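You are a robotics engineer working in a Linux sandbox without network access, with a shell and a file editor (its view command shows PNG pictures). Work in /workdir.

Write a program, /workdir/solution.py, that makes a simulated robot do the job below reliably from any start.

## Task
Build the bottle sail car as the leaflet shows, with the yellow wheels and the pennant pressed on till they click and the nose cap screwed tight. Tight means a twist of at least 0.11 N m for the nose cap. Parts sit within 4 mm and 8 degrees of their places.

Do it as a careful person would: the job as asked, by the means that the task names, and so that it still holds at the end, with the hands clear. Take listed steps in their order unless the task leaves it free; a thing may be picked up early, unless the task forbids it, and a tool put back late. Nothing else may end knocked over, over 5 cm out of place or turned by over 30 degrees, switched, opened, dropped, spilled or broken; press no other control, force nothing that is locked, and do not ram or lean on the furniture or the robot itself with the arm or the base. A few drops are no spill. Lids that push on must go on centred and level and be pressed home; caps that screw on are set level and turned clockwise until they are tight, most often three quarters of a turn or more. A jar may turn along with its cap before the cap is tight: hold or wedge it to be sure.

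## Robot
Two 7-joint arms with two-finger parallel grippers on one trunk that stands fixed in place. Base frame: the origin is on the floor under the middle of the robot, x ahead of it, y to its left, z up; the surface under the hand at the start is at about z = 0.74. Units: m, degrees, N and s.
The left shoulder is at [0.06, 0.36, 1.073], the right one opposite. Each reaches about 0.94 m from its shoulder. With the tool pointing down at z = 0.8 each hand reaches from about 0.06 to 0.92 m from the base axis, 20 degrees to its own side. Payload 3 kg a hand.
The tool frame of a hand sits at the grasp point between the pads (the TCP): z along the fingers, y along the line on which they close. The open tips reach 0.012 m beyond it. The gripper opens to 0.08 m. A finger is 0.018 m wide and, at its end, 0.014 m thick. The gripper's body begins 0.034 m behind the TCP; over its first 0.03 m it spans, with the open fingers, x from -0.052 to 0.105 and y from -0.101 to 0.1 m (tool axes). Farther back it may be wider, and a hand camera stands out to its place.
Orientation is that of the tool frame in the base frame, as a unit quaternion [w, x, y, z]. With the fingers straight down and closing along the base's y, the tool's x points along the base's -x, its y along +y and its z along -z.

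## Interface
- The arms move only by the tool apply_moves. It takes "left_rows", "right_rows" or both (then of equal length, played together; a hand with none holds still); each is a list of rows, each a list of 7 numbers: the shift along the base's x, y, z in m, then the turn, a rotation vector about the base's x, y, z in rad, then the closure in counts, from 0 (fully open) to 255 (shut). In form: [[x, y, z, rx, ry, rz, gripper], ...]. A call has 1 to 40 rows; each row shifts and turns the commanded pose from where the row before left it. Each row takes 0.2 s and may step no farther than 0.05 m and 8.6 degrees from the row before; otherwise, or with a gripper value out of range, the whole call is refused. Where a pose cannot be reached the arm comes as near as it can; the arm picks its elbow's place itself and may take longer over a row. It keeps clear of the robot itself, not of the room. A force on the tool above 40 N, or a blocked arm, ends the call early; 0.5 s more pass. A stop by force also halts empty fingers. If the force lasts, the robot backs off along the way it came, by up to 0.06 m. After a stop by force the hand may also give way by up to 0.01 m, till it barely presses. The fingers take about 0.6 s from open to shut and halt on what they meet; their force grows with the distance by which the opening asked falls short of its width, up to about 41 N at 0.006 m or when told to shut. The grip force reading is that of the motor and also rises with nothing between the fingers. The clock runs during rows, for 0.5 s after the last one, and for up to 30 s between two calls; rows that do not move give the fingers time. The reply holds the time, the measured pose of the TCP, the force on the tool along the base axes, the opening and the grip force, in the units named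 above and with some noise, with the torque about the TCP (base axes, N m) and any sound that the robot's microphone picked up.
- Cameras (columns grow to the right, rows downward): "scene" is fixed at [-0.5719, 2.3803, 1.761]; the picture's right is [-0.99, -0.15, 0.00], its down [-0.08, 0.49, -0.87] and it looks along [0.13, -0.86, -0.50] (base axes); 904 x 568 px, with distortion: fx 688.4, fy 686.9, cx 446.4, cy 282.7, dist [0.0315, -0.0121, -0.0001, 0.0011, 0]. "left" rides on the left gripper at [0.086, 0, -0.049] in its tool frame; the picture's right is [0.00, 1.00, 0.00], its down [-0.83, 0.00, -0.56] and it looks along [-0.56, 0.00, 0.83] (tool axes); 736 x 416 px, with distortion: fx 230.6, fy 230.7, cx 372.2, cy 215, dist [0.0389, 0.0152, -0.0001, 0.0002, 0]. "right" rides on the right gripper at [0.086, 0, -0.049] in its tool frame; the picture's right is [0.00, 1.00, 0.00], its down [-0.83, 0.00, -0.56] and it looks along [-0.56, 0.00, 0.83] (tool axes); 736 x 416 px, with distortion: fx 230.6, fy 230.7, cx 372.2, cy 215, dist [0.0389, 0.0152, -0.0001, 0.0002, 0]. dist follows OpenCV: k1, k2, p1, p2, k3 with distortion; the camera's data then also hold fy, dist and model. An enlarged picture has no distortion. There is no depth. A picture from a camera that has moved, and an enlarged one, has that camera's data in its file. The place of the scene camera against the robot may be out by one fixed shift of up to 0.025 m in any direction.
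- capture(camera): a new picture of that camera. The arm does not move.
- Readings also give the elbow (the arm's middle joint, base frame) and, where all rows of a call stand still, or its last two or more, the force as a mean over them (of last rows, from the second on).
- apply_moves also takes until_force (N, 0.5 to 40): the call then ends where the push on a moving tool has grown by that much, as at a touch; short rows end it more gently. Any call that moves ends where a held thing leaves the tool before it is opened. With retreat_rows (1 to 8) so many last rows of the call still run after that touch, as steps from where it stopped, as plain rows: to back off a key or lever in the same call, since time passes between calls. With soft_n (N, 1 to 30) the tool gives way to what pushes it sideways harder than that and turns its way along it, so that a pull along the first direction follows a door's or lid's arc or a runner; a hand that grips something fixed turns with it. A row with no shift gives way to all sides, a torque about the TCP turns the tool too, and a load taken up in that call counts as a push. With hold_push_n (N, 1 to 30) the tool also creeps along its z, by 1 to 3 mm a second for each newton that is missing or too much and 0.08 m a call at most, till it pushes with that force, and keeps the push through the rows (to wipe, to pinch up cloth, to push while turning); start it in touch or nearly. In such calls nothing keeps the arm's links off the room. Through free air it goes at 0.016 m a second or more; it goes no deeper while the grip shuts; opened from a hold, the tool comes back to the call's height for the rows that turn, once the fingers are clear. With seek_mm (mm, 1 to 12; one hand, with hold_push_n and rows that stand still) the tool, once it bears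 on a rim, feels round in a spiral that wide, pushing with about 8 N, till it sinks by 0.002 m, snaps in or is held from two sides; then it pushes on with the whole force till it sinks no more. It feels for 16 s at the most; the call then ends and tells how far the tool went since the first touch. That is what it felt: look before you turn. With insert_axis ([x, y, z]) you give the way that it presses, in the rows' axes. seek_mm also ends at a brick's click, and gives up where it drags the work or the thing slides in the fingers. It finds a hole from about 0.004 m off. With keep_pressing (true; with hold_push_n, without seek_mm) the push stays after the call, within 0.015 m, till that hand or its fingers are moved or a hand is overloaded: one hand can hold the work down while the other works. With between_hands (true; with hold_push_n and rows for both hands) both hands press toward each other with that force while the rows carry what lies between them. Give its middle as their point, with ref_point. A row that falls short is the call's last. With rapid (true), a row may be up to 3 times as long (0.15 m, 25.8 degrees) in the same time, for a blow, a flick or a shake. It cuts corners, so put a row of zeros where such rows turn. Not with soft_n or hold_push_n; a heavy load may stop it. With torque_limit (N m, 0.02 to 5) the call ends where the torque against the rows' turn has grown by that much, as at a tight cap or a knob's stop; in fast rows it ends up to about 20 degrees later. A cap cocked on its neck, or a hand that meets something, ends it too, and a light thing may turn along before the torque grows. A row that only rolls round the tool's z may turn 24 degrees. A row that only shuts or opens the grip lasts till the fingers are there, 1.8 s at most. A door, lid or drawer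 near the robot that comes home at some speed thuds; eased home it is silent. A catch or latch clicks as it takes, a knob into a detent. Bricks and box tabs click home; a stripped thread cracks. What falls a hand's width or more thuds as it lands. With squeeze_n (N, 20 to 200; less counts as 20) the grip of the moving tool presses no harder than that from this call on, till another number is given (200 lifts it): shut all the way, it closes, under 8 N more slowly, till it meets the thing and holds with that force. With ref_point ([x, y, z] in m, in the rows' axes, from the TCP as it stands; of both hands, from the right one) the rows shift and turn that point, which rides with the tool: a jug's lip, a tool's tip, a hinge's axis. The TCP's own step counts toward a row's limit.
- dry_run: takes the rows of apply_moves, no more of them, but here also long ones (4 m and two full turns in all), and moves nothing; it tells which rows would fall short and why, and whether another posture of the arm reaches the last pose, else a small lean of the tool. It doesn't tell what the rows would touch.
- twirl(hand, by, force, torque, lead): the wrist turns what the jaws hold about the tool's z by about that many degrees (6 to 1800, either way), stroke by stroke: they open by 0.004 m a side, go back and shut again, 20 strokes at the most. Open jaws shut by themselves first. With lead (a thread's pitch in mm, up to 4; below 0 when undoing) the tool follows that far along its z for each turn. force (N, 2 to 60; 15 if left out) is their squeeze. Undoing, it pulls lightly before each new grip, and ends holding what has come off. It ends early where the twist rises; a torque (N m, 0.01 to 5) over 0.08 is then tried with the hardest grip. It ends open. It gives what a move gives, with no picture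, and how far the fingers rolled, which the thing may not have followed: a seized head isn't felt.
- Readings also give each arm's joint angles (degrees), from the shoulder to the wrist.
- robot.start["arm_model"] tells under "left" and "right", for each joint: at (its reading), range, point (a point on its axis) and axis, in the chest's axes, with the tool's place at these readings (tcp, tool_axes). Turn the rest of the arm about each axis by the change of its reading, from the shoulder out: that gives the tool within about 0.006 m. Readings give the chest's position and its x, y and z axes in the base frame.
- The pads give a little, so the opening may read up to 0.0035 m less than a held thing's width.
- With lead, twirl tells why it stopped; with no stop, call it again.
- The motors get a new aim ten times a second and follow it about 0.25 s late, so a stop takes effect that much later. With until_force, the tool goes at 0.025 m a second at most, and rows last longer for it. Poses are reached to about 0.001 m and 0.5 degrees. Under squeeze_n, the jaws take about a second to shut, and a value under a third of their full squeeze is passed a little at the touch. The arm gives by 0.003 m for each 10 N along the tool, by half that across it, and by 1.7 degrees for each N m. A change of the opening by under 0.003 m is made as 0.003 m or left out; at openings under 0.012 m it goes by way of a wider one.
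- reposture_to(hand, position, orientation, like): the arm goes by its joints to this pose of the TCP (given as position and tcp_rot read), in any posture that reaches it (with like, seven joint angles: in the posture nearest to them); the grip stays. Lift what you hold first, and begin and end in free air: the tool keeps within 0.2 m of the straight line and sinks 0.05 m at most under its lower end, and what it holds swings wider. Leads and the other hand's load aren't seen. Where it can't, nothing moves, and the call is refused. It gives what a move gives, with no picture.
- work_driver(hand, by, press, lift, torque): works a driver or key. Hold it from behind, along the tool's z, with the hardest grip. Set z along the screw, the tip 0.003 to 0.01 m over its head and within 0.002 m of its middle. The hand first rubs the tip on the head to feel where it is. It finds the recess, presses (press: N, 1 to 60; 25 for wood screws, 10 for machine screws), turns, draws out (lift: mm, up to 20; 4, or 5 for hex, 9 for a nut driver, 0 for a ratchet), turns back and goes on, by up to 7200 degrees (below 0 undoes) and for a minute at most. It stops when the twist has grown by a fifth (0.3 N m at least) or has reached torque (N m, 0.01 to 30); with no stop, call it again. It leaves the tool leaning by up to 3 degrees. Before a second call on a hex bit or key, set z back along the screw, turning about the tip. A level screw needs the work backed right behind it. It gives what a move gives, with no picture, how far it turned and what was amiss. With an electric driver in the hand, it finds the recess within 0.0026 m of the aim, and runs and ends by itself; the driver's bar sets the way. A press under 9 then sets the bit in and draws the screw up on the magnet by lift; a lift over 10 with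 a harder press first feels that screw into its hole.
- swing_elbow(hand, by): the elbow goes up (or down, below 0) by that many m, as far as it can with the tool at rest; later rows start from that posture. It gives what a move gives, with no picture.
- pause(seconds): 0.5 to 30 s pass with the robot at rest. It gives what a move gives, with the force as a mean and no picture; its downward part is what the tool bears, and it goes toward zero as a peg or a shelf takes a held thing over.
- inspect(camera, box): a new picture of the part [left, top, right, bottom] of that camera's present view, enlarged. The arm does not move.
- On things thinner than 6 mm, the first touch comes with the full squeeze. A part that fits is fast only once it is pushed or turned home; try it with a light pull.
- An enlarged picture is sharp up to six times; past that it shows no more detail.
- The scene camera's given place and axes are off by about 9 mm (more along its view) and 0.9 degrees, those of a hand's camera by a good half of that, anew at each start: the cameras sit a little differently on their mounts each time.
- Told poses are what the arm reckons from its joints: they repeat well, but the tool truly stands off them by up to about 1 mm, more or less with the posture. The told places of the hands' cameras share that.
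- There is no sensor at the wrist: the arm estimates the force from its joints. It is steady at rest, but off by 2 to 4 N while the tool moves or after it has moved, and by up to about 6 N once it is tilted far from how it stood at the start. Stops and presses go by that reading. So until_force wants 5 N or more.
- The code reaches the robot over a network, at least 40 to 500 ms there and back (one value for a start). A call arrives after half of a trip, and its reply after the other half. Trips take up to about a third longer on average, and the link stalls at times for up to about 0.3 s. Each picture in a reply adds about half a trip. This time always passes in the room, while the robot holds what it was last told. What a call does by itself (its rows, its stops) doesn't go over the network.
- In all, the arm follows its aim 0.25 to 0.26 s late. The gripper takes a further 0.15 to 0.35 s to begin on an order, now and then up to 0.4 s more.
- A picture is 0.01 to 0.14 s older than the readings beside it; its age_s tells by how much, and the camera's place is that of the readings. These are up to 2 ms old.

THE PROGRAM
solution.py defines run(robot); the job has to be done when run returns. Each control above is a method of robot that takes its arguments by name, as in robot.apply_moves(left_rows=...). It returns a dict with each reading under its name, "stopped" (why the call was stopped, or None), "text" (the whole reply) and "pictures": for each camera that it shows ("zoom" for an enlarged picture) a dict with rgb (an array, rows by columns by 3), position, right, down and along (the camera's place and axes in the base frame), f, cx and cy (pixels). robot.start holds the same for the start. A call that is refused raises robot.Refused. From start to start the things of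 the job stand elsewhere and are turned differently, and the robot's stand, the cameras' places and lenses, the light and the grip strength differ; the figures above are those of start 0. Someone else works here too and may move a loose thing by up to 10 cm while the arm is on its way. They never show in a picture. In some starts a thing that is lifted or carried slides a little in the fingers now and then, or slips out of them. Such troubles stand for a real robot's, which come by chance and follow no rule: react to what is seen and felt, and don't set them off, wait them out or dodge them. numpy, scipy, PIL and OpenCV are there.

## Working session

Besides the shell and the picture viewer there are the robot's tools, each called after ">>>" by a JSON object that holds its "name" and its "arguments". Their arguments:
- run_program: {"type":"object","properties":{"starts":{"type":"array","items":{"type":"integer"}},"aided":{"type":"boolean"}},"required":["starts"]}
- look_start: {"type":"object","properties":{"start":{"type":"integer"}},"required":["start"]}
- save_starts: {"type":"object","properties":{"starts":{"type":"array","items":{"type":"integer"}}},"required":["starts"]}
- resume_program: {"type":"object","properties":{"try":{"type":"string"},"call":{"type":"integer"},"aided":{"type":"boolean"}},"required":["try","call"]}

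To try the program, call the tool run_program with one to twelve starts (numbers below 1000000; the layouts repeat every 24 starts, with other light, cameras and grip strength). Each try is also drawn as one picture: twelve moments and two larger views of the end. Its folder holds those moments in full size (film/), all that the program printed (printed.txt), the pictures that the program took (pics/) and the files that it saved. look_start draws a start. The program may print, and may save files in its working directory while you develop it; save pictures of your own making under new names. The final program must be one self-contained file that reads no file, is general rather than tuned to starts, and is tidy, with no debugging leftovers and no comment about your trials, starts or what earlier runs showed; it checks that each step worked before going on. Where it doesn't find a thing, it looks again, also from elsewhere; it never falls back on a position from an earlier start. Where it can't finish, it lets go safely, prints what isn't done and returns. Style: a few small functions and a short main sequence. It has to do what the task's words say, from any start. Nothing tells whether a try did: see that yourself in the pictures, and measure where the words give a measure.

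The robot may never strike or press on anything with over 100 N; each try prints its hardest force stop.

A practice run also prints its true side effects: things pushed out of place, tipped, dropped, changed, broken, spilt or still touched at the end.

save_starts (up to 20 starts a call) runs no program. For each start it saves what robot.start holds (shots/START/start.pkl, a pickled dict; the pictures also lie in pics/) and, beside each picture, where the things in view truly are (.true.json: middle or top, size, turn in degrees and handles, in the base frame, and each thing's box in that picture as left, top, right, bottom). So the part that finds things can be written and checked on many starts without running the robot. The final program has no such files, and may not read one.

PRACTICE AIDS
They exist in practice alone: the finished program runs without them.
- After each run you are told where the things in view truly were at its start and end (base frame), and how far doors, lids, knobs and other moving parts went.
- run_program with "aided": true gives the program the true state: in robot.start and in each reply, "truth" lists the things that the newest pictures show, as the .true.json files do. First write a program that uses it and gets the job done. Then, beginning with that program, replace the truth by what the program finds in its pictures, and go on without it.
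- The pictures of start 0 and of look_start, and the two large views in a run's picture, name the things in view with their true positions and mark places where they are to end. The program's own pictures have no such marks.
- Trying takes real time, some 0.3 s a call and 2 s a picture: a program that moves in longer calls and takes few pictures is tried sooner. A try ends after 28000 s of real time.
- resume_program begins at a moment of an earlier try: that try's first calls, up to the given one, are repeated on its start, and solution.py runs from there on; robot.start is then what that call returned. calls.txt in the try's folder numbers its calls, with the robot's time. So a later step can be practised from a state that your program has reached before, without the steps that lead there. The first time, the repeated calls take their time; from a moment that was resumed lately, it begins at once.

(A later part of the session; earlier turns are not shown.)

```bash
cd /workdir && ls -la . src runs runs/007_start1 runs/007_start1/pics && cat runs/007_start1/printed.txt
```

```text
.:
total 80
drwxr-xr-x  7 agent agent  4096 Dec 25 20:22 .
drwxr-xr-x 22 root  root   4096 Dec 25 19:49 ..
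-rw-r--r--  1 agent agent  2002 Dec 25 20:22 devlib.py
-rw-r--r--  1 agent agent  2010 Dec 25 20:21 dims1.py
-rw-r--r--  1 agent agent  1094 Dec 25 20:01 e1.py
-rw-r--r--  1 agent agent  1134 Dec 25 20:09 e2.py
-rw-r--r--  1 agent agent  1483 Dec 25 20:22 e3.py
-rw-r--r--  1 agent agent   489 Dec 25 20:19 meas.py
-rw-r--r--  1 agent agent   145 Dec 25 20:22 mk.py
-rw-r--r--  1 agent agent   393 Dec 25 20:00 mont.py
drwxr-xr-x  2 agent agent  4096 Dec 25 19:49 pics
drwxr-xr-x  7 agent agent  4096 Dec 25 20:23 runs
drwxr-xr-x 26 agent agent  4096 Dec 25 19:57 shots
-rw-r--r--  1 agent agent 12045 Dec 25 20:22 solution.py
drwxr-xr-x  2 agent agent  4096 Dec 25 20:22 src
drwxr-xr-x  3 agent agent  4096 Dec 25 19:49 start0
-rw-r--r--  1 agent agent   590 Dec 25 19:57 truths.py

runs:
total 28
drwxr-xr-x 7 agent agent 4096 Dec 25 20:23 .
drwxr-xr-x 7 agent agent 4096 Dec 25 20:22 ..
drwxr-xr-x 4 agent agent 4096 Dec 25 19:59 003_start1
drwxr-xr-x 4 agent agent 4096 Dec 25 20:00 004_start1
drwxr-xr-x 4 agent agent 4096 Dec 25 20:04 005_start1
drwxr-xr-x 4 agent agent 4096 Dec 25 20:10 006_start1
drwxr-xr-x 4 agent agent 4096 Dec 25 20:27 007_start1

runs/007_start1:
total 1440
drwxr-xr-x 4 agent agent    4096 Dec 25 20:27 .
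drwxr-xr-x 7 agent agent    4096 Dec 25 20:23 ..
-rw-r--r-- 1 agent agent    1477 Jan  1  1970 calls.txt
drwxr-xr-x 2 agent agent    4096 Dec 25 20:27 film
-rw-r--r-- 1 agent agent 1428885 Jan  1  1970 film.png
drwxr-xr-x 2 agent agent    4096 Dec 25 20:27 pics
-rw-r--r-- 1 agent agent    8748 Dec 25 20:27 printed.txt
-rw-r--r-- 1 agent agent   12045 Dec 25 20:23 solution.py

runs/007_start1/pics:
total 15004
drwxr-xr-x 2 agent agent   4096 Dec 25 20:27 .
drwxr-xr-x 4 agent agent   4096 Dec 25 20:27 ..
-rw-r--r-- 1 agent agent    273 Jan  1  1970 000_left.json
-rw-r--r-- 1 agent agent 454773 Jan  1  1970 000_left.png
-rw-r--r-- 1 agent agent    273 Jan  1  1970 000_right.json
-rw-r--r-- 1 agent agent 446520 Jan  1  1970 000_right.png
-rw-r--r-- 1 agent agent    278 Jan  1  1970 000_scene.json
-rw-r--r-- 1 agent agent 777555 Jan  1  1970 000_scene.png
-rw-r--r-- 1 agent agent    196 Jan  1  1970 006_zoom.json
-rw-r--r-- 1 agent agent 467025 Jan  1  1970 006_zoom.png
-rw-r--r-- 1 agent agent    197 Jan  1  1970 008_zoom.json
-rw-r--r-- 1 agent agent 424121 Jan  1  1970 008_zoom.png
-rw-r--r-- 1 agent agent    197 Jan  1  1970 011_zoom.json
-rw-r--r-- 1 agent agent 449867 Jan  1  1970 011_zoom.png
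-rw-r--r-- 1 agent agent    200 Jan  1  1970 013_zoom.json
-rw-r--r-- 1 agent agent 429890 Jan  1  1970 013_zoom.png
-rw-r--r-- 1 agent agent    198 Jan  1  1970 016_zoom.json
-rw-r--r-- 1 agent agent 439727 Jan  1  1970 016_zoom.png
-rw-r--r-- 1 agent agent    201 Jan  1  1970 020_zoom.json
-rw-r--r-- 1 agent agent 426302 Jan  1  1970 020_zoom.png
-rw-r--r-- 1 agent agent    198 Jan  1  1970 024_zoom.json
-rw-r--r-- 1 agent agent 455711 Jan  1  1970 024_zoom.png
-rw-r--r-- 1 agent agent    199 Jan  1  1970 027_zoom.json
-rw-r--r-- 1 agent agent 439934 Jan  1  1970 027_zoom.png
-rw-r--r-- 1 agent agent    197 Jan  1  1970 029_zoom.json
-rw-r--r-- 1 agent agent 467614 Jan  1  1970 029_zoom.png
-rw-r--r-- 1 agent agent    201 Jan  1  1970 032_zoom.json
-rw-r--r-- 1 agent agent 447560 Jan  1  1970 032_zoom.png
-rw-r--r-- 1 agent agent    199 Jan  1  1970 035_zoom.json
-rw-r--r-- 1 agent agent 445824 Jan  1  1970 035_zoom.png
-rw-r--r-- 1 agent agent    202 Jan  1  1970 039_zoom.json
-rw-r--r-- 1 agent agent 432924 Jan  1  1970 039_zoom.png
-rw-r--r-- 1 agent agent    200 Jan  1  1970 043_zoom.json
-rw-r--r-- 1 agent agent 418763 Jan  1  1970 043_zoom.png
-rw-r--r-- 1 agent agent    198 Jan  1  1970 046_zoom.json
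-rw-r--r-- 1 agent agent 437277 Jan  1  1970 046_zoom.png
-rw-r--r-- 1 agent agent    195 Jan  1  1970 048_zoom.json
-rw-r--r-- 1 agent agent 428740 Jan  1  1970 048_zoom.png
-rw-r--r-- 1 agent agent    197 Jan  1  1970 052_zoom.json
-rw-r--r-- 1 agent agent 445222 Jan  1  1970 052_zoom.png
-rw-r--r-- 1 agent agent    195 Jan  1  1970 054_zoom.json
-rw-r--r-- 1 agent agent 434288 Jan  1  1970 054_zoom.png
-rw-r--r-- 1 agent agent    194 Jan  1  1970 057_zoom.json
-rw-r--r-- 1 agent agent 429603 Jan  1  1970 057_zoom.png
-rw-r--r-- 1 agent agent    196 Jan  1  1970 060_zoom.json
-rw-r--r-- 1 agent agent 431762 Jan  1  1970 060_zoom.png
-rw-r--r-- 1 agent agent    194 Jan  1  1970 063_zoom.json
-rw-r--r-- 1 agent agent 439271 Jan  1  1970 063_zoom.png
-rw-r--r-- 1 agent agent    200 Jan  1  1970 065_zoom.json
-rw-r--r-- 1 agent agent 430185 Jan  1  1970 065_zoom.png
-rw-r--r-- 1 agent agent    200 Jan  1  1970 068_zoom.json
-rw-r--r-- 1 agent agent 416652 Jan  1  1970 068_zoom.png
-rw-r--r-- 1 agent agent    200 Jan  1  1970 072_zoom.json
-rw-r--r-- 1 agent agent 421936 Jan  1  1970 072_zoom.png
-rw-r--r-- 1 agent agent    201 Jan  1  1970 074_zoom.json
-rw-r--r-- 1 agent agent 417334 Jan  1  1970 074_zoom.png
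-rw-r--r-- 1 agent agent    199 Jan  1  1970 076_zoom.json
-rw-r--r-- 1 agent agent 429943 Jan  1  1970 076_zoom.png
-rw-r--r-- 1 agent agent    198 Jan  1  1970 079_zoom.json
-rw-r--r-- 1 agent agent 419197 Jan  1  1970 079_zoom.png
-rw-r--r-- 1 agent agent    198 Jan  1  1970 081_zoom.json
-rw-r--r-- 1 agent agent 431547 Jan  1  1970 081_zoom.png
-rw-r--r-- 1 agent agent    196 Jan  1  1970 084_zoom.json
-rw-r--r-- 1 agent agent 446110 Jan  1  1970 084_zoom.png
-rw-r--r-- 1 agent agent    197 Jan  1  1970 086_zoom.json
-rw-r--r-- 1 agent agent 420280 Jan  1  1970 086_zoom.png
-rw-r--r-- 1 agent agent    194 Jan  1  1970 088_zoom.json
-rw-r--r-- 1 agent agent 418054 Jan  1  1970 088_zoom.png
-rw-r--r-- 1 agent agent    201 Jan  1  1970 091_zoom.json
-rw-r--r-- 1 agent agent 421728 Jan  1  1970 091_zoom.png

src:
total 36
drwxr-xr-x 2 agent agent 4096 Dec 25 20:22 .
drwxr-xr-x 7 agent agent 4096 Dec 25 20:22 ..
-rw-r--r-- 1 agent agent 4839 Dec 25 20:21 a_geometry.py
-rw-r--r-- 1 agent agent  187 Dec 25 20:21 b_parts.py
-rw-r--r-- 1 agent agent 8503 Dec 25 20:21 c_vision.py
-rw-r--r-- 1 agent agent 3721 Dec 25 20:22 d_arms.py
right [ 450. -400. 1100.] err [-0.9  0.2 -0.2  0.   0.   0. ] F [0.0, -0.1, -2.3] w 0.08 None [-1.6, -29.0, -3.8, 143.2, -2.0, 65.7, -4.1]
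    planned [ -8. -29.   2. 143.   1.  66.  -7.] [0.05184071]
left [649.8 194.2 995.3] err [0.  0.  0.1 0.  0.  0.1] F [-0.2, -0.2, -1.1] w 0.08 None [11.4, 15.4, 4.6, 109.8, -1.5, 54.9, 16.8]
left [649.8 194.2 995.3] err [0.  0.  0.  0.  0.  0.1] F [-0.1, -0.2, -1.2] w 0.08 None [11.4, 15.4, 4.6, 109.8, -1.5, 54.9, 16.8]
4.1
left [ 620.  270. 1080.] err [ 0.  -0.1  0.1 -0.1  0.1 -0.2] F [-0.4, -1.5, -2.0] w 0.08 None [6.2, 12.2, 2.3, 99.1, 1.9, 83.6, 7.8]
    planned [ 4. 12.  5. 99.  1. 84.  9.] [6.13826128e-05]
left [ 703.7   -6.7 1013.9] err [-0.2 -0.5 -0.7  0.2  0.2  0.3] F [-0.8, 0.2, -0.9] w 0.08 None [25.0, 51.9, 9.5, 46.5, -6.3, 92.2, 7.2]
    planned [27. 51.  4. 47. -2. 92.  6.] [0.32550461]
left [552.5  63.8 968.3] err [ 0.5  0.5  0.5 -0.  -0.3 -0.1] F [0.6, -2.2, 1.3] w 0.08 None [25.1, 6.1, 2.9, 139.6, -24.1, 4.4, 26.2]
    planned [ 29.   6.  -0. 140. -22.   5.  25.] [0.04177677]
left [707.7  86.8 999.1] err [-0.   0.4  0.5 -0.  -0.1  0. ] F [0.0, -0.6, -0.2] w 0.08 None [-2.0, 33.1, 27.1, 87.4, 0.6, 60.8, -84.3]
    planned [ 13.  31.   8.  87.  12.  62. -91.] [0.00544993]
left [ 659.   -35.1 1010.7] err [ 0.3 -0.5 -0.7  0.2  0.1 -0. ] F [-0.1, -1.2, -0.2] w 0.08 None [37.6, 33.9, -4.0, 79.0, -3.1, 67.3, 90.4]
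    planned [32. 34.  3. 79. -7. 67. 93.] [0.12017925]
left [560.3  12.9 981.6] err [-0.2  0.4  0.1  0.3 -0.1  0.3] F [1.2, -1.9, 0.6] w 0.08 None [21.4, 9.7, 12.5, 128.0, -60.5, 21.0, -98.1]
    planned [  36.    9.   -2.  129.  -57.   19. -101.] [0.11905847]
left [ 450.  400. 1100.] err [-0.6 -0.1 -0.2  0.1  0.1 -0.2] F [1.3, -2.1, -1.1] w 0.08 None [-1.0, -28.9, -4.3, 143.1, -2.3, 65.9, -4.1]
    planned [ -8. -29.   2. 143.   1.  66.  -7.] [0.05171762]
right [ 620. -270. 1080.] err [ 0.6 -0.5 -0.2 -0.1  0.1 -0.1] F [-0.9, -1.0, -1.8] w 0.08 None [4.7, 12.4, 4.0, 98.8, 1.4, 83.8, 8.5]
    planned [ 4. 12.  5. 99.  1. 84.  9.] [6.1601787e-05]
right [ 703.7   10.7 1013.9] err [-0.7  0.2  0.4  0.1  0.   0.3] F [0.4, -0.8, -0.1] w 0.08 None [24.7, 52.6, 10.9, 45.3, -7.3, 92.7, 7.1]
    planned [28. 52.  4. 45. -2. 93.  6.] [0.38556321]
right [552.5 -59.8 968.3] err [0.3 0.1 0.8 0.2 0.  0. ] F [-2.5, -1.2, -2.0] w 0.08 None [23.8, 6.3, 4.7, 139.1, -24.3, 4.9, 27.0]
    planned [ 29.   6.  -1. 139. -22.   5.  25.] [0.03893697]
right [707.7 -82.8 999.1] err [-0.2 -0.6 -0.5  0.1 -0.3 -0.2] F [-2.4, -1.2, -1.4] w 0.08 None [-2.9, 33.5, 28.7, 87.4, -0.5, 60.4, -83.4]
    planned [ 13.  31.   8.  87.  12.  62. -90.] [0.00538901]
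right [ 659.    39.1 1010.7] err [0.1 0.1 0.2 0.2 0.1 0.2] F [-0.3, -1.5, -1.2] w 0.08 None [37.0, 34.1, -2.9, 78.5, -3.5, 67.4, 90.7]
    planned [32. 34.  3. 78. -7. 68. 93.] [0.12436582]
right [560.3  -8.9 981.6] err [-0.1  0.6 -0.4  0.1  0.2 -0.1] F [-0.8, -1.1, -0.2] w 0.08 None [20.5, 10.2, 13.8, 127.5, -59.9, 21.1, -98.4]
    planned [  36.   10.   -2.  128.  -56.   19. -101.] [0.11786817]
right [ 450. -400. 1100.] err [ 0.4 -0.1  0.1  0.3  0.1  0.2] F [1.3, 0.8, -2.4] w 0.08 None [-1.8, -28.7, -3.7, 142.9, -1.7, 65.9, -4.6]
    planned [ -8. -29.   2. 143.   1.  66.  -7.] [0.05184071]
left [729.3 312.4 959.4] err [ 0.6 -0.2  0.2 -0.2  0.1  0.2] F [0.5, 0.5, -1.1] w 0.08 None [3.6, 37.6, 0.9, 77.9, -1.3, 79.6, -3.1]
    planned [ 2. 37.  4. 78. -3. 79. -2.] [0.0003442]
left [568.7 334.9 928.3] err [-0.8 -0.   0.3  0.  -0.2  0.3] F [1.7, -1.6, 0.5] w 0.08 None [-28.8, 5.9, 28.5, 155.0, -9.0, -15.1, 0.4]
    planned [-14.   6.  10. 154. -22. -15.  12.] [0.57308936]
left [682.  419.2 937.7] err [ 0.5  0.4 -0.2  0.3 -0.1 -0.1] F [-1.7, -2.5, -0.2] w 0.08 None [-65.6, 46.3, 62.6, 105.1, -13.0, 56.1, -92.6]
    planned [ -22.   26.   10.  104.   29.   60. -119.] [0.03088208]
left [663.6 287.1 961.8] err [ 0.5 -0.1  0.2 -0.1 -0.1 -0.1] F [0.9, -1.1, -0.4] w 0.08 None [-10.0, 16.8, 19.7, 115.3, -20.5, 46.8, 82.4]
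    planned [  7.  16.   2. 116. -14.  46.  78.] [0.00702095]
unreachable [852.2625189  296.35768614 959.42181814]
left [691.7 318.9 928.3] err [-0.4  0.5 -0.3  0.2  0.1 -0.1] F [0.6, -2.8, 1.1] w 0.08 None [-16.3, 21.2, 13.6, 128.0, -42.1, -3.8, 29.5]
    planned [ -7.  20.  11. 131.   1.  -6.  -7.] [0.10193428]
left [805.  403.2 937.7] err [-0.4 -0.1  0.4 -0.4 -0.1  0.5] F [-1.0, -1.1, 0.6] w 0.08 None [-42.7, 62.3, 55.4, 68.2, -17.8, 69.7, -89.7]
    planned [ -18.   49.   12.   67.   22.   71. -108.] [0.02140054]
left [786.6 271.1 961.8] err [ 0.8 -0.3 -0.2 -0.2  0.1 -0.3] F [0.8, -0.8, 0.1] w 0.08 None [-2.8, 38.1, 15.4, 81.6, -21.6, 59.4, 79.6]
    planned [  8.  37.   1.  82. -12.  58.  75.] [0.00492598]
unreachable [355.65776421 169.64287838 970.62697728]
left [514.3 285.5 987.7] err [ 0.1  0.5  0.3 -0.2  0.   0.1] F [-0.1, -0.9, 0.8] w 0.08 None [-55.2, -12.5, 52.0, 143.5, 62.2, 59.4, -124.6]
    planned [  -2.   -8.    1.  145.   54.   52. -120.] [0.17869864]
left [510.3 143.9 939.4] err [-0.4  0.3 -0.6 -0.2  0.2 -0.1] F [-1.1, -2.5, -0.3] w 0.08 None [-49.2, -0.4, 74.1, 144.7, 59.6, 25.0, -97.8]
    planned [ 19.  -0.   6. 145.  59.  24. -97.] [0.20116953]
left [539.4  15.3 978.9] err [ 0.1 -0.3  0.5 -0.   0.2  0. ] F [0.1, -1.2, -1.0] w 0.08 None [-1.7, 16.7, 39.4, 115.3, -13.1, 52.5, 64.6]
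    planned [ 30.  13.   5. 116.  -2.  51.  57.] [9.16212825e-05]
left [ 450.  400. 1100.] err [-0.3  0.6  0.4  0.2 -0.1 -0.2] F [1.2, -1.5, -0.1] w 0.08 None [-18.8, -29.5, 11.6, 143.1, 6.0, 66.0, -11.3]
    planned [ -8. -29.   2. 143.   1.  66.  -7.] [0.05171762]
unreachable [ 495.38494201 -362.68802179  921.74355672]
right [ 588.7 -450.2  941.7] err [-0.3 -0.4 -0.7  0.2 -0.1 -0.4] F [-3.7, 0.4, -1.6] w 0.08 None [4.8, 10.1, -22.0, 128.5, 46.3, 50.5, -119.4]
    planned [ -23.    9.    6.  129.   41.   48. -116.] [0.06179376]
right [ 620.1 -356.2  969.3] err [ 0.4  0.8  0.8 -0.1  0.2  0.1] F [-0.5, -0.9, -1.0] w 0.08 None [25.7, 10.2, -25.8, 122.6, 5.8, 48.6, -6.6]
    planned [ -4.   9.   4. 123.  -1.  48.  -2.] [2.73509297e-05]
unreachable [ 570.79140017 -261.5009925   961.74355672]
right [ 688.3 -375.9  987.4] err [-0.3 -0.6 -0.6  0.2 -0.   0.1] F [-3.3, -0.1, -2.0] w 0.08 None [6.3, 17.6, -15.1, 111.3, 43.8, 53.8, -105.3]
    planned [ -17.   17.   10.  112.   36.   50. -100.] [0.0466842]
right [ 716.4 -253.9 1026.9] err [-0.2  0.1  1.1 -0.1  0.1 -0.1] F [-0.1, -0.9, -0.2] w 0.08 None [30.9, 24.5, -25.6, 94.0, 11.4, 64.2, -0.6]
    planned [ 6. 23.  4. 94. -2. 63.  7.] [0.00012112]
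right [ 563.8 -380.9 1019.7] err [-0.4 -0.2 -0.3 -0.1 -0.2  0. ] F [-0.3, 0.6, -1.3] w 0.08 None [22.6, -11.3, -25.6, 157.2, 1.3, -7.0, -8.7]
    planned [ 23. -11. -24. 157.   7.  -7. -13.] [0.44758035]
right [ 699.4 -515.5 1049.7] err [ 0.3  0.6 -0.4 -0.   0.1  0.1] F [-3.0, 0.4, -2.2] w 0.08 None [6.1, 24.2, -32.6, 94.6, 44.8, 73.8, -111.3]
    planned [ -28.   21.    8.   96.   30.   66. -103.] [0.03287487]
right [ 725.2 -372.4 1098.1] err [ 0.3 -0.4  0.7 -0.1 -0.  -0.3] F [-0.4, -1.6, -1.8] w 0.08 None [35.8, 26.9, -46.4, 86.5, 19.7, 75.2, -15.3]
    planned [-4. 20.  4. 87. -1. 73. -3.] [7.8751873e-05]
right [ 594.2 -118.   894.6] err [-0.  -0.2 -0.5  0.1 -0.1  0.1] F [-0.5, -0.7, -1.5] w 0.08 None [55.7, 32.1, -36.8, 106.0, 26.6, 64.8, 5.8]
    planned [ 17.  27.   6. 107.   4.  61.  21.] [0.00047821]
unreachable [ 449.85082615 -118.          872.74355672]
right [ 533.1 -174.   892.5] err [-0.1 -0.5 -0.3 -0.2  0.  -0.1] F [-1.5, 0.5, -1.3] w 0.08 None [39.7, 9.3, -20.1, 139.1, 54.9, 30.5, -107.6]
    planned [   9.    9.   11.  140.   49.   27. -104.] [0.10938444]
172.5 [[   3.54024327  -19.23201253    3.89713873  134.81215775    1.42899055
    64.38908863 -113.38856788]] t: 175.4
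left_position: [0.4502, 0.4002, 1.0999]
left_tcp_rot: [0.0, 0.001, 1.0, 0.002]
left_ft_force: [0.1, -0.6, -0.3]
left_torque: [0.1, 0.03, 0.02]
left_width: 0.08
left_grasp_force: 0.0
left_joint angles: [-18.8, -29.4, 11.6, 143.0, 6.0, 66.0, -11.2]
left_elbow: [-0.0152, 0.3169, 1.388]
right_position: [0.4998, -0.3009, 1.1002]
right_tcp_rot: [-0.002, 0.866, -0.499, -0.001]
right_ft_force: [1.2, -0.4, -0.2]
right_torque: [0.12, 0.23, -0.08]
right_width: 0.08
right_grasp_force: 0.1
right_joint angles: [4.7, -19.3, 2.7, 134.8, 1.2, 64.4, -113.4]
right_elbow: [0.0329, -0.358, 1.3978]
chest position: [0.0001, -0.0, 1.0731]
chest axes: [[1.0, -0.0001, 0.0], [0.0001, 1.0, -0.0001], [0.0, 0.0001, 1.0]]
{'stopped': None, 'text': 'right hand would fall short: row 1 (row 1: the arm is stretched; short by 0.174 m and 0.0 degrees; no clear posture reaches the last pose from here)', 'right hand would fall short': 'row 1 (row 1: the arm is stretched; short by 0.174 m and 0.0 degrees; no clear posture reaches the last pose from here)', 'pictures': {}}
```

```bash
cd /workdir && cat src/a_geometry.py src/b_parts.py src/c_vision.py
```

```text
"""Builds the bottle sail car of the leaflet with two arms.

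Lengths are in mm and angles in degrees; a pose is a 4 x 4 matrix. Every part has a
model made of convex solids. The models are fitted to the hand cameras' pictures to
find the parts, and they are what the arms keep clear of.
"""
import itertools

import cv2
import numpy as np
from scipy.optimize import least_squares
from scipy.spatial import ConvexHull
from scipy.spatial.transform import Rotation


class Trouble(Exception):
    """A step did not go as planned."""


# ---------------------------------------------------------------- poses

def shift(x=0.0, y=0.0, z=0.0):
    pose = np.eye(4)
    pose[:3, 3] = x, y, z
    return pose


def screw(motion):
    """The pose made of a shift (first three numbers) and a rotation vector (last three)."""
    pose = shift(*motion[:3])
    pose[:3, :3] = cv2.Rodrigues(np.radians(np.array(motion[3:], float)))[0]
    return pose


def turn(x=0.0, y=0.0, z=0.0):
    return screw([0, 0, 0, x, y, z])


def inv(pose):
    return np.linalg.inv(pose)


def place_of(pose):
    return pose[..., :3, 3]


def moved(pose, points):
    return np.asarray(points, float) @ pose[:3, :3].T + pose[:3, 3]


def unit(vector):
    return np.asarray(vector, float) / np.linalg.norm(vector)


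def step_between(start, end):
    """The shift and the rotation vector, in base axes, that lead from one pose to another."""
    rotation = Rotation.from_matrix(end[:3, :3] @ start[:3, :3].T).as_rotvec(degrees=True)
    return np.r_[place_of(end) - place_of(start), rotation]


def gap_between(start, end):
    """How far apart two poses are: distance and angle."""
    return np.linalg.norm(step_between(start, end).reshape(2, 3), axis=1)


def stepped(pose, step):
    return shift(*place_of(pose)) @ screw(step) @ shift(*-place_of(pose)) @ pose


def line(start, end, length=45.0, angle=8.0):
    """Evenly spaced poses after start, up to end."""
    count = max(1, int(np.ceil(max(gap_between(start, end) / (length, angle)))))
    return [stepped(start, step_between(start, end) * (i + 1) / count) for i in range(count)]


def swung(pose, axis, direction, pivot=None):
    """The pose turned the shortest way, so that its own axis points along a direction."""
    rotation = Rotation.align_vectors([direction], [pose[:3, :3] @ axis])[0]
    about = shift(*(place_of(pose) if pivot is None else pivot))
    return about @ turn(*rotation.as_rotvec(degrees=True)) @ inv(about) @ pose


def heading(vector):
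    return np.degrees(np.arctan2(vector[1], vector[0]))


def angle_between(a, b):
    return np.degrees(np.arccos(np.clip(unit(a) @ unit(b), -1, 1)))


X, Y, Z = np.eye(3)
DOWN = turn(y=180)


# ---------------------------------------------------------------- shapes

class Solid:
    """A convex body of one colour."""

    def __init__(self, corners, colour=None, pose=np.eye(4)):
        self.corners, self.colour = moved(pose, corners), colour
        self.hull = ConvexHull(self.corners)
        self.planes = np.unique(self.hull.equations.round(5), axis=0)

    def skin(self, spacing):
        """Points spread over the surface."""
        points = []
        for a, b, c in self.corners[self.hull.simplices]:
            n = int(max(np.linalg.norm([b - a, c - a, c - b], axis=1)) / spacing) + 1
            i, j = np.triu_indices(n + 1)
            points.append(a + np.outer(i / n, b - a) + np.outer((j - i) / n, c - a))
        points = np.vstack(points)
        return points[np.unique((points / spacing).round(), axis=0, return_index=True)[1]]

    def distance(self, points):
        """How far the points lie outside (never more than they truly do)."""
        return (points @ self.planes[:, :3].T + self.planes[:, 3]).max(axis=-1)

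    def hides(self, eye, points):
        """Which of the points lie behind this solid, seen from the eye."""
        at_eye = self.planes[:, :3] @ eye + self.planes[:, 3] + 0.2
        slope = (points - eye) @ self.planes[:, :3].T + 1e-9
        crossing = -at_eye / slope
        enters = np.where(slope < 0, crossing, 0).max(axis=1)
        return enters < np.where(slope > 0, crossing, 1).min(axis=1).clip(max=1)


def box(xs, ys, zs, colour=None, pose=np.eye(4)):
    return Solid(list(itertools.product(xs, ys, zs)), colour, pose)


def slab(outline, zs, colour=None, pose=np.eye(4)):
    return Solid([(x, y, z) for x, y in outline for z in zs], colour, pose)


def lathe(profile, colour=None, pose=np.eye(4), sides=32):
    """A body turned about z from a profile of (radius, z) pairs."""
    angles = np.linspace(0, 2 * np.pi, sides, endpoint=False)
    return Solid([(r * np.cos(a), r * np.sin(a), z) for r, z in profile for a in angles], colour, pose)


def rod(radius, z0, z1, colour=None, pose=np.eye(4), sides=32):
    return lathe([(radius, z0), (radius, z1)], colour, pose, sides)
UPRIGHT = turn(x=90)
ACROSS = turn(x=-90)
def chassis_shape(d):
    hw=d['hw']; 
    deck=[(-100,-d['nw']),(-d['cx'],-hw),(100,-hw),(100,hw),(-d['cx'],hw),(-100,d['nw'])]
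    return deck


# ---------------------------------------------------------------- seeing

# colour: hue, the hue's half range, least and greatest saturation
COLOURS = {"teal": (184, 20, 0.3, 2), "wood": (34, 14, 0.2, 0.62), "red": (0, 13, 0.4, 2),
           "yellow": (48, 9, 0.56, 2), "pink": (338, 14, 0.35, 2), "purple": (272, 22, 0.25, 2),
           "orange": (23, 10, 0.66, 2), "blue": (216, 15, 0.32, 2), "white": (0, 999, -1, 0.17)}
TABLE_TINT = np.array([0.95, 1.0, 1.08])


def likeness(rgb, colour):
    """How well pixels match a colour, from 0 to 1. "dark" and "bright" are judged along each row."""
    hue, saturation, value = cv2.split(cv2.cvtColor(rgb, cv2.COLOR_RGB2HSV))
    if colour in ("dark", "bright"):
        low, high = value.min(axis=1, keepdims=True), value.max(axis=1, keepdims=True)
        return (high - value if colour == "dark" else value - low) / (high - low + 0.03)
    if colour not in COLOURS:
        return np.full_like(value, 0.5)
    middle, half, least, greatest = COLOURS[colour]
    margins = [(half - np.abs((hue - middle + 180) % 360 - 180)) / 6, (saturation - least) / 0.1,
               (greatest - saturation) / 0.1, (value - 0.07) / 0.04]
    return np.prod(np.clip(np.add(margins, 0.5), 0, 1), axis=0)


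class View:
    """A picture without distortion, its camera, and the solids that may block the view."""

    def __init__(self, picture, mount=np.eye(4), gains=np.ones(3), blockers=()):
        self.rgb = (picture["rgb"] * gains / 255).astype(np.float32)
        self.told = shift(*1000 * np.array(picture["position"]))
        self.told[:3, :3] = Rotation.from_matrix(
            np.c_[picture["right"], picture["down"], picture["along"]]).as_matrix()
        self.camera = self.told @ mount
        self.f, self.centre = picture["f"], np.array([picture["cx"], picture["cy"]])
        self.blockers = list(blockers)
        self.masks = {}

    def pixels(self, points, camera=None):
        local = moved(inv(self.camera if camera is None else camera), points)
        return self.f * local[..., :2] / local[..., 2:].clip(min=5) + self.centre

    def scale(self, points):
        """Pixels to the mm at these points."""
        return self.f / moved(inv(self.camera), points)[..., 2].clip(min=5)

    def ray(self, pixel):
        return self.camera[:3, :3] @ np.r_[(np.array(pixel) - self.centre) / self.f, 1]

    def at_height(self, pixel, z):
        eye, ray = place_of(self.camera), self.ray(pixel)
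        return eye + ray * (z - eye[2]) / min(ray[2], -1e-3)

    def within(self, pixels, border=0):
        return ((pixels > border) & (pixels < np.array(self.rgb.shape[1::-1]) - 1 - border)).all(axis=-1)

    def mask(self, colour):
        if colour not in self.masks:
            self.masks[colour] = likeness(self.rgb, colour)
        return self.masks[colour]

    def hidden(self, points, bodies):
        """Which of the points lie behind one of the bodies, given as (solid, pose)."""
        hidden = np.zeros(len(points), bool)
        pixels = self.pixels(points)
        for solid, pose in bodies:
            spread = self.pixels(moved(pose, solid.corners))
            near = ((pixels > spread.min(axis=0)) & (pixels < spread.max(axis=0))).all(axis=1) & ~hidden
            if near.any():
                back = inv(pose)
                hidden[near] = solid.hides(moved(back, place_of(self.camera)), moved(back, points[near]))
        return hidden


def outline(view, solid, pose):
    """Points on a solid's outline in a view (in its own frame), and the outward normals there."""
    pixels = view.pixels(moved(pose, solid.corners))
    ring = cv2.convexHull(pixels.astype(np.float32), returnPoints=False)[:, 0]
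    ring = np.r_[ring, ring[0]]
    sides = np.diff(pixels[ring], axis=0)
    lengths = np.linalg.norm(sides, axis=1) + 1e-9
    ends = np.cumsum(lengths)
    along = np.linspace(0, ends[-1], int(np.clip(ends[-1] / 5, 12, 200)), endpoint=False) + 0.01
    side = np.searchsorted(ends, along).clip(max=len(ends) - 1)
    rest = ((ends[side] - along) / lengths[side])[:, None]
    points = solid.corners[ring[side]] * rest + solid.corners[ring[side + 1]] * (1 - rest)
    return points, sides[side][:, ::-1] * (1, -1) / lengths[side, None]


def find_edges(view, pixels, normals, colour, reach):
    """The likeliest edge of that colour along each normal, within reach pixels: offset and strength."""
    stride = max(1.0, reach / 24)
    offsets = np.arange(-int(reach / stride) - 4, int(reach / stride) + 5) * stride
    grid = pixels[:, None] + offsets[:, None] * normals[:, None]
    tangents = normals[:, None, ::-1] * (1, -1)
    rows = sum(cv2.remap(view.rgb, (grid + k * tangents).astype(np.float32), None, cv2.INTER_LINEAR,
                         borderMode=cv2.BORDER_REPLICATE) for k in (-1.5, 0, 1.5)) / 3
    like, tone = likeness(rows, colour), np.sqrt(rows)
    slope = np.linalg.norm(tone[:, 5:-3] - tone[:, 3:-5], axis=2)
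    inside = np.maximum(like[:, :-8], like[:, 2:-6])
    outside = np.minimum(like[:, 8:], like[:, 6:-2])
    strength = slope / (slope + 0.06) * (0.12 + inside) * (1.2 - outside) / 1.34
    peaks = (slope[:, 1:-1] >= slope[:, :-2]) & (slope[:, 1:-1] >= slope[:, 2:])
    offsets = offsets[5:-5]
    best = (strength[:, 1:-1] * peaks * np.exp(-0.7 * (offsets / reach) ** 2)).argmax(axis=1)
    index = np.arange(len(best))
    before, peak, after = (slope[index, best + k] for k in range(3))
    fraction = np.clip(0.5 * (after - before) / (2 * peak - before - after + 1e-6), -0.5, 0.5)
    return offsets[best] + fraction * stride, strength[index, best + 1] * peaks[index, best]


class Match:
    """The visible outline of a shape in a view, paired with the edges found within reach (mm) of it."""

    def __init__(self, view, shape, pose, reach, others=()):
        solids = [solid for solid in shape if solid.colour]
        points, normals = zip(*(outline(view, solid, pose) for solid in solids))
        colours = np.repeat([solid.colour for solid in solids], [len(p) for p in points])
        points, normals = np.vstack(points), np.vstack(normals)
        world = moved(pose, points)
        seen = view.within(view.pixels(world), 6)
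        if seen.any():
            bodies = [(solid, pose) for solid in shape] + view.blockers + list(others)
            seen[seen] = ~view.hidden(world[seen], bodies)
        self.view, self.points, self.normals, self.colours = view, points[seen], normals[seen], colours[seen]
        self.scale = float(np.median(view.scale(world)))
        pixels = view.pixels(world[seen])
        self.offsets, self.strengths = np.zeros((2, len(pixels)))
        for colour in set(self.colours):
            some = self.colours == colour
            self.offsets[some], self.strengths[some] = find_edges(
                view, pixels[some], self.normals[some], colour, max(3.0, reach * self.scale))
        self.found = pixels + self.offsets[:, None] * self.normals
        self.slack = max(0.5, 0.2 * self.scale, 0.3 * reach * self.scale)

    def misses(self, pose, camera=None):
        """Weighted distances from the outline to the edges; far ones count for little."""
        away = self.view.pixels(moved(pose, self.points), camera) - self.found
        away = (away * self.normals).sum(axis=1) / self.slack
        weights = 120 * self.strengths / max(len(away), 60)
        return np.sign(away) * np.sqrt(weights * np.log1p(away ** 2))


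def agreement(matches, colour):
    """The share of the outline in that colour that lies on an edge, and how many points were judged."""
    hits = np.concatenate([((np.abs(m.offsets) < max(1.2, 0.6 * m.scale)) & (m.strengths > 0.2))[m.colours == colour]
                           for m in matches])
    return (hits.mean() if len(hits) else 0.0), len(hits)


def fit(shape, pose, views, about, spread, reach, others=()):
    """The pose at which a shape fits the views best, and its matches there.

    spread says by how much it may be expected to shift and turn along the axes of the frame about.
    """
    def posed(motion):
        return about @ screw(motion * spread) @ inv(about) @ pose

    motion = np.zeros(6)
    for share in (1, 1, 0.6, 0.35, 0.2, 0.1, 0):
        matches = [Match(view, shape, posed(motion), max(1.0, reach * share), others) for view in views]
        if share:
            motion = least_squares(lambda m: np.concatenate([m] + [each.misses(posed(m)) for each in matches]),
                                   motion, max_nfev=12).x
    return posed(motion), matches
```

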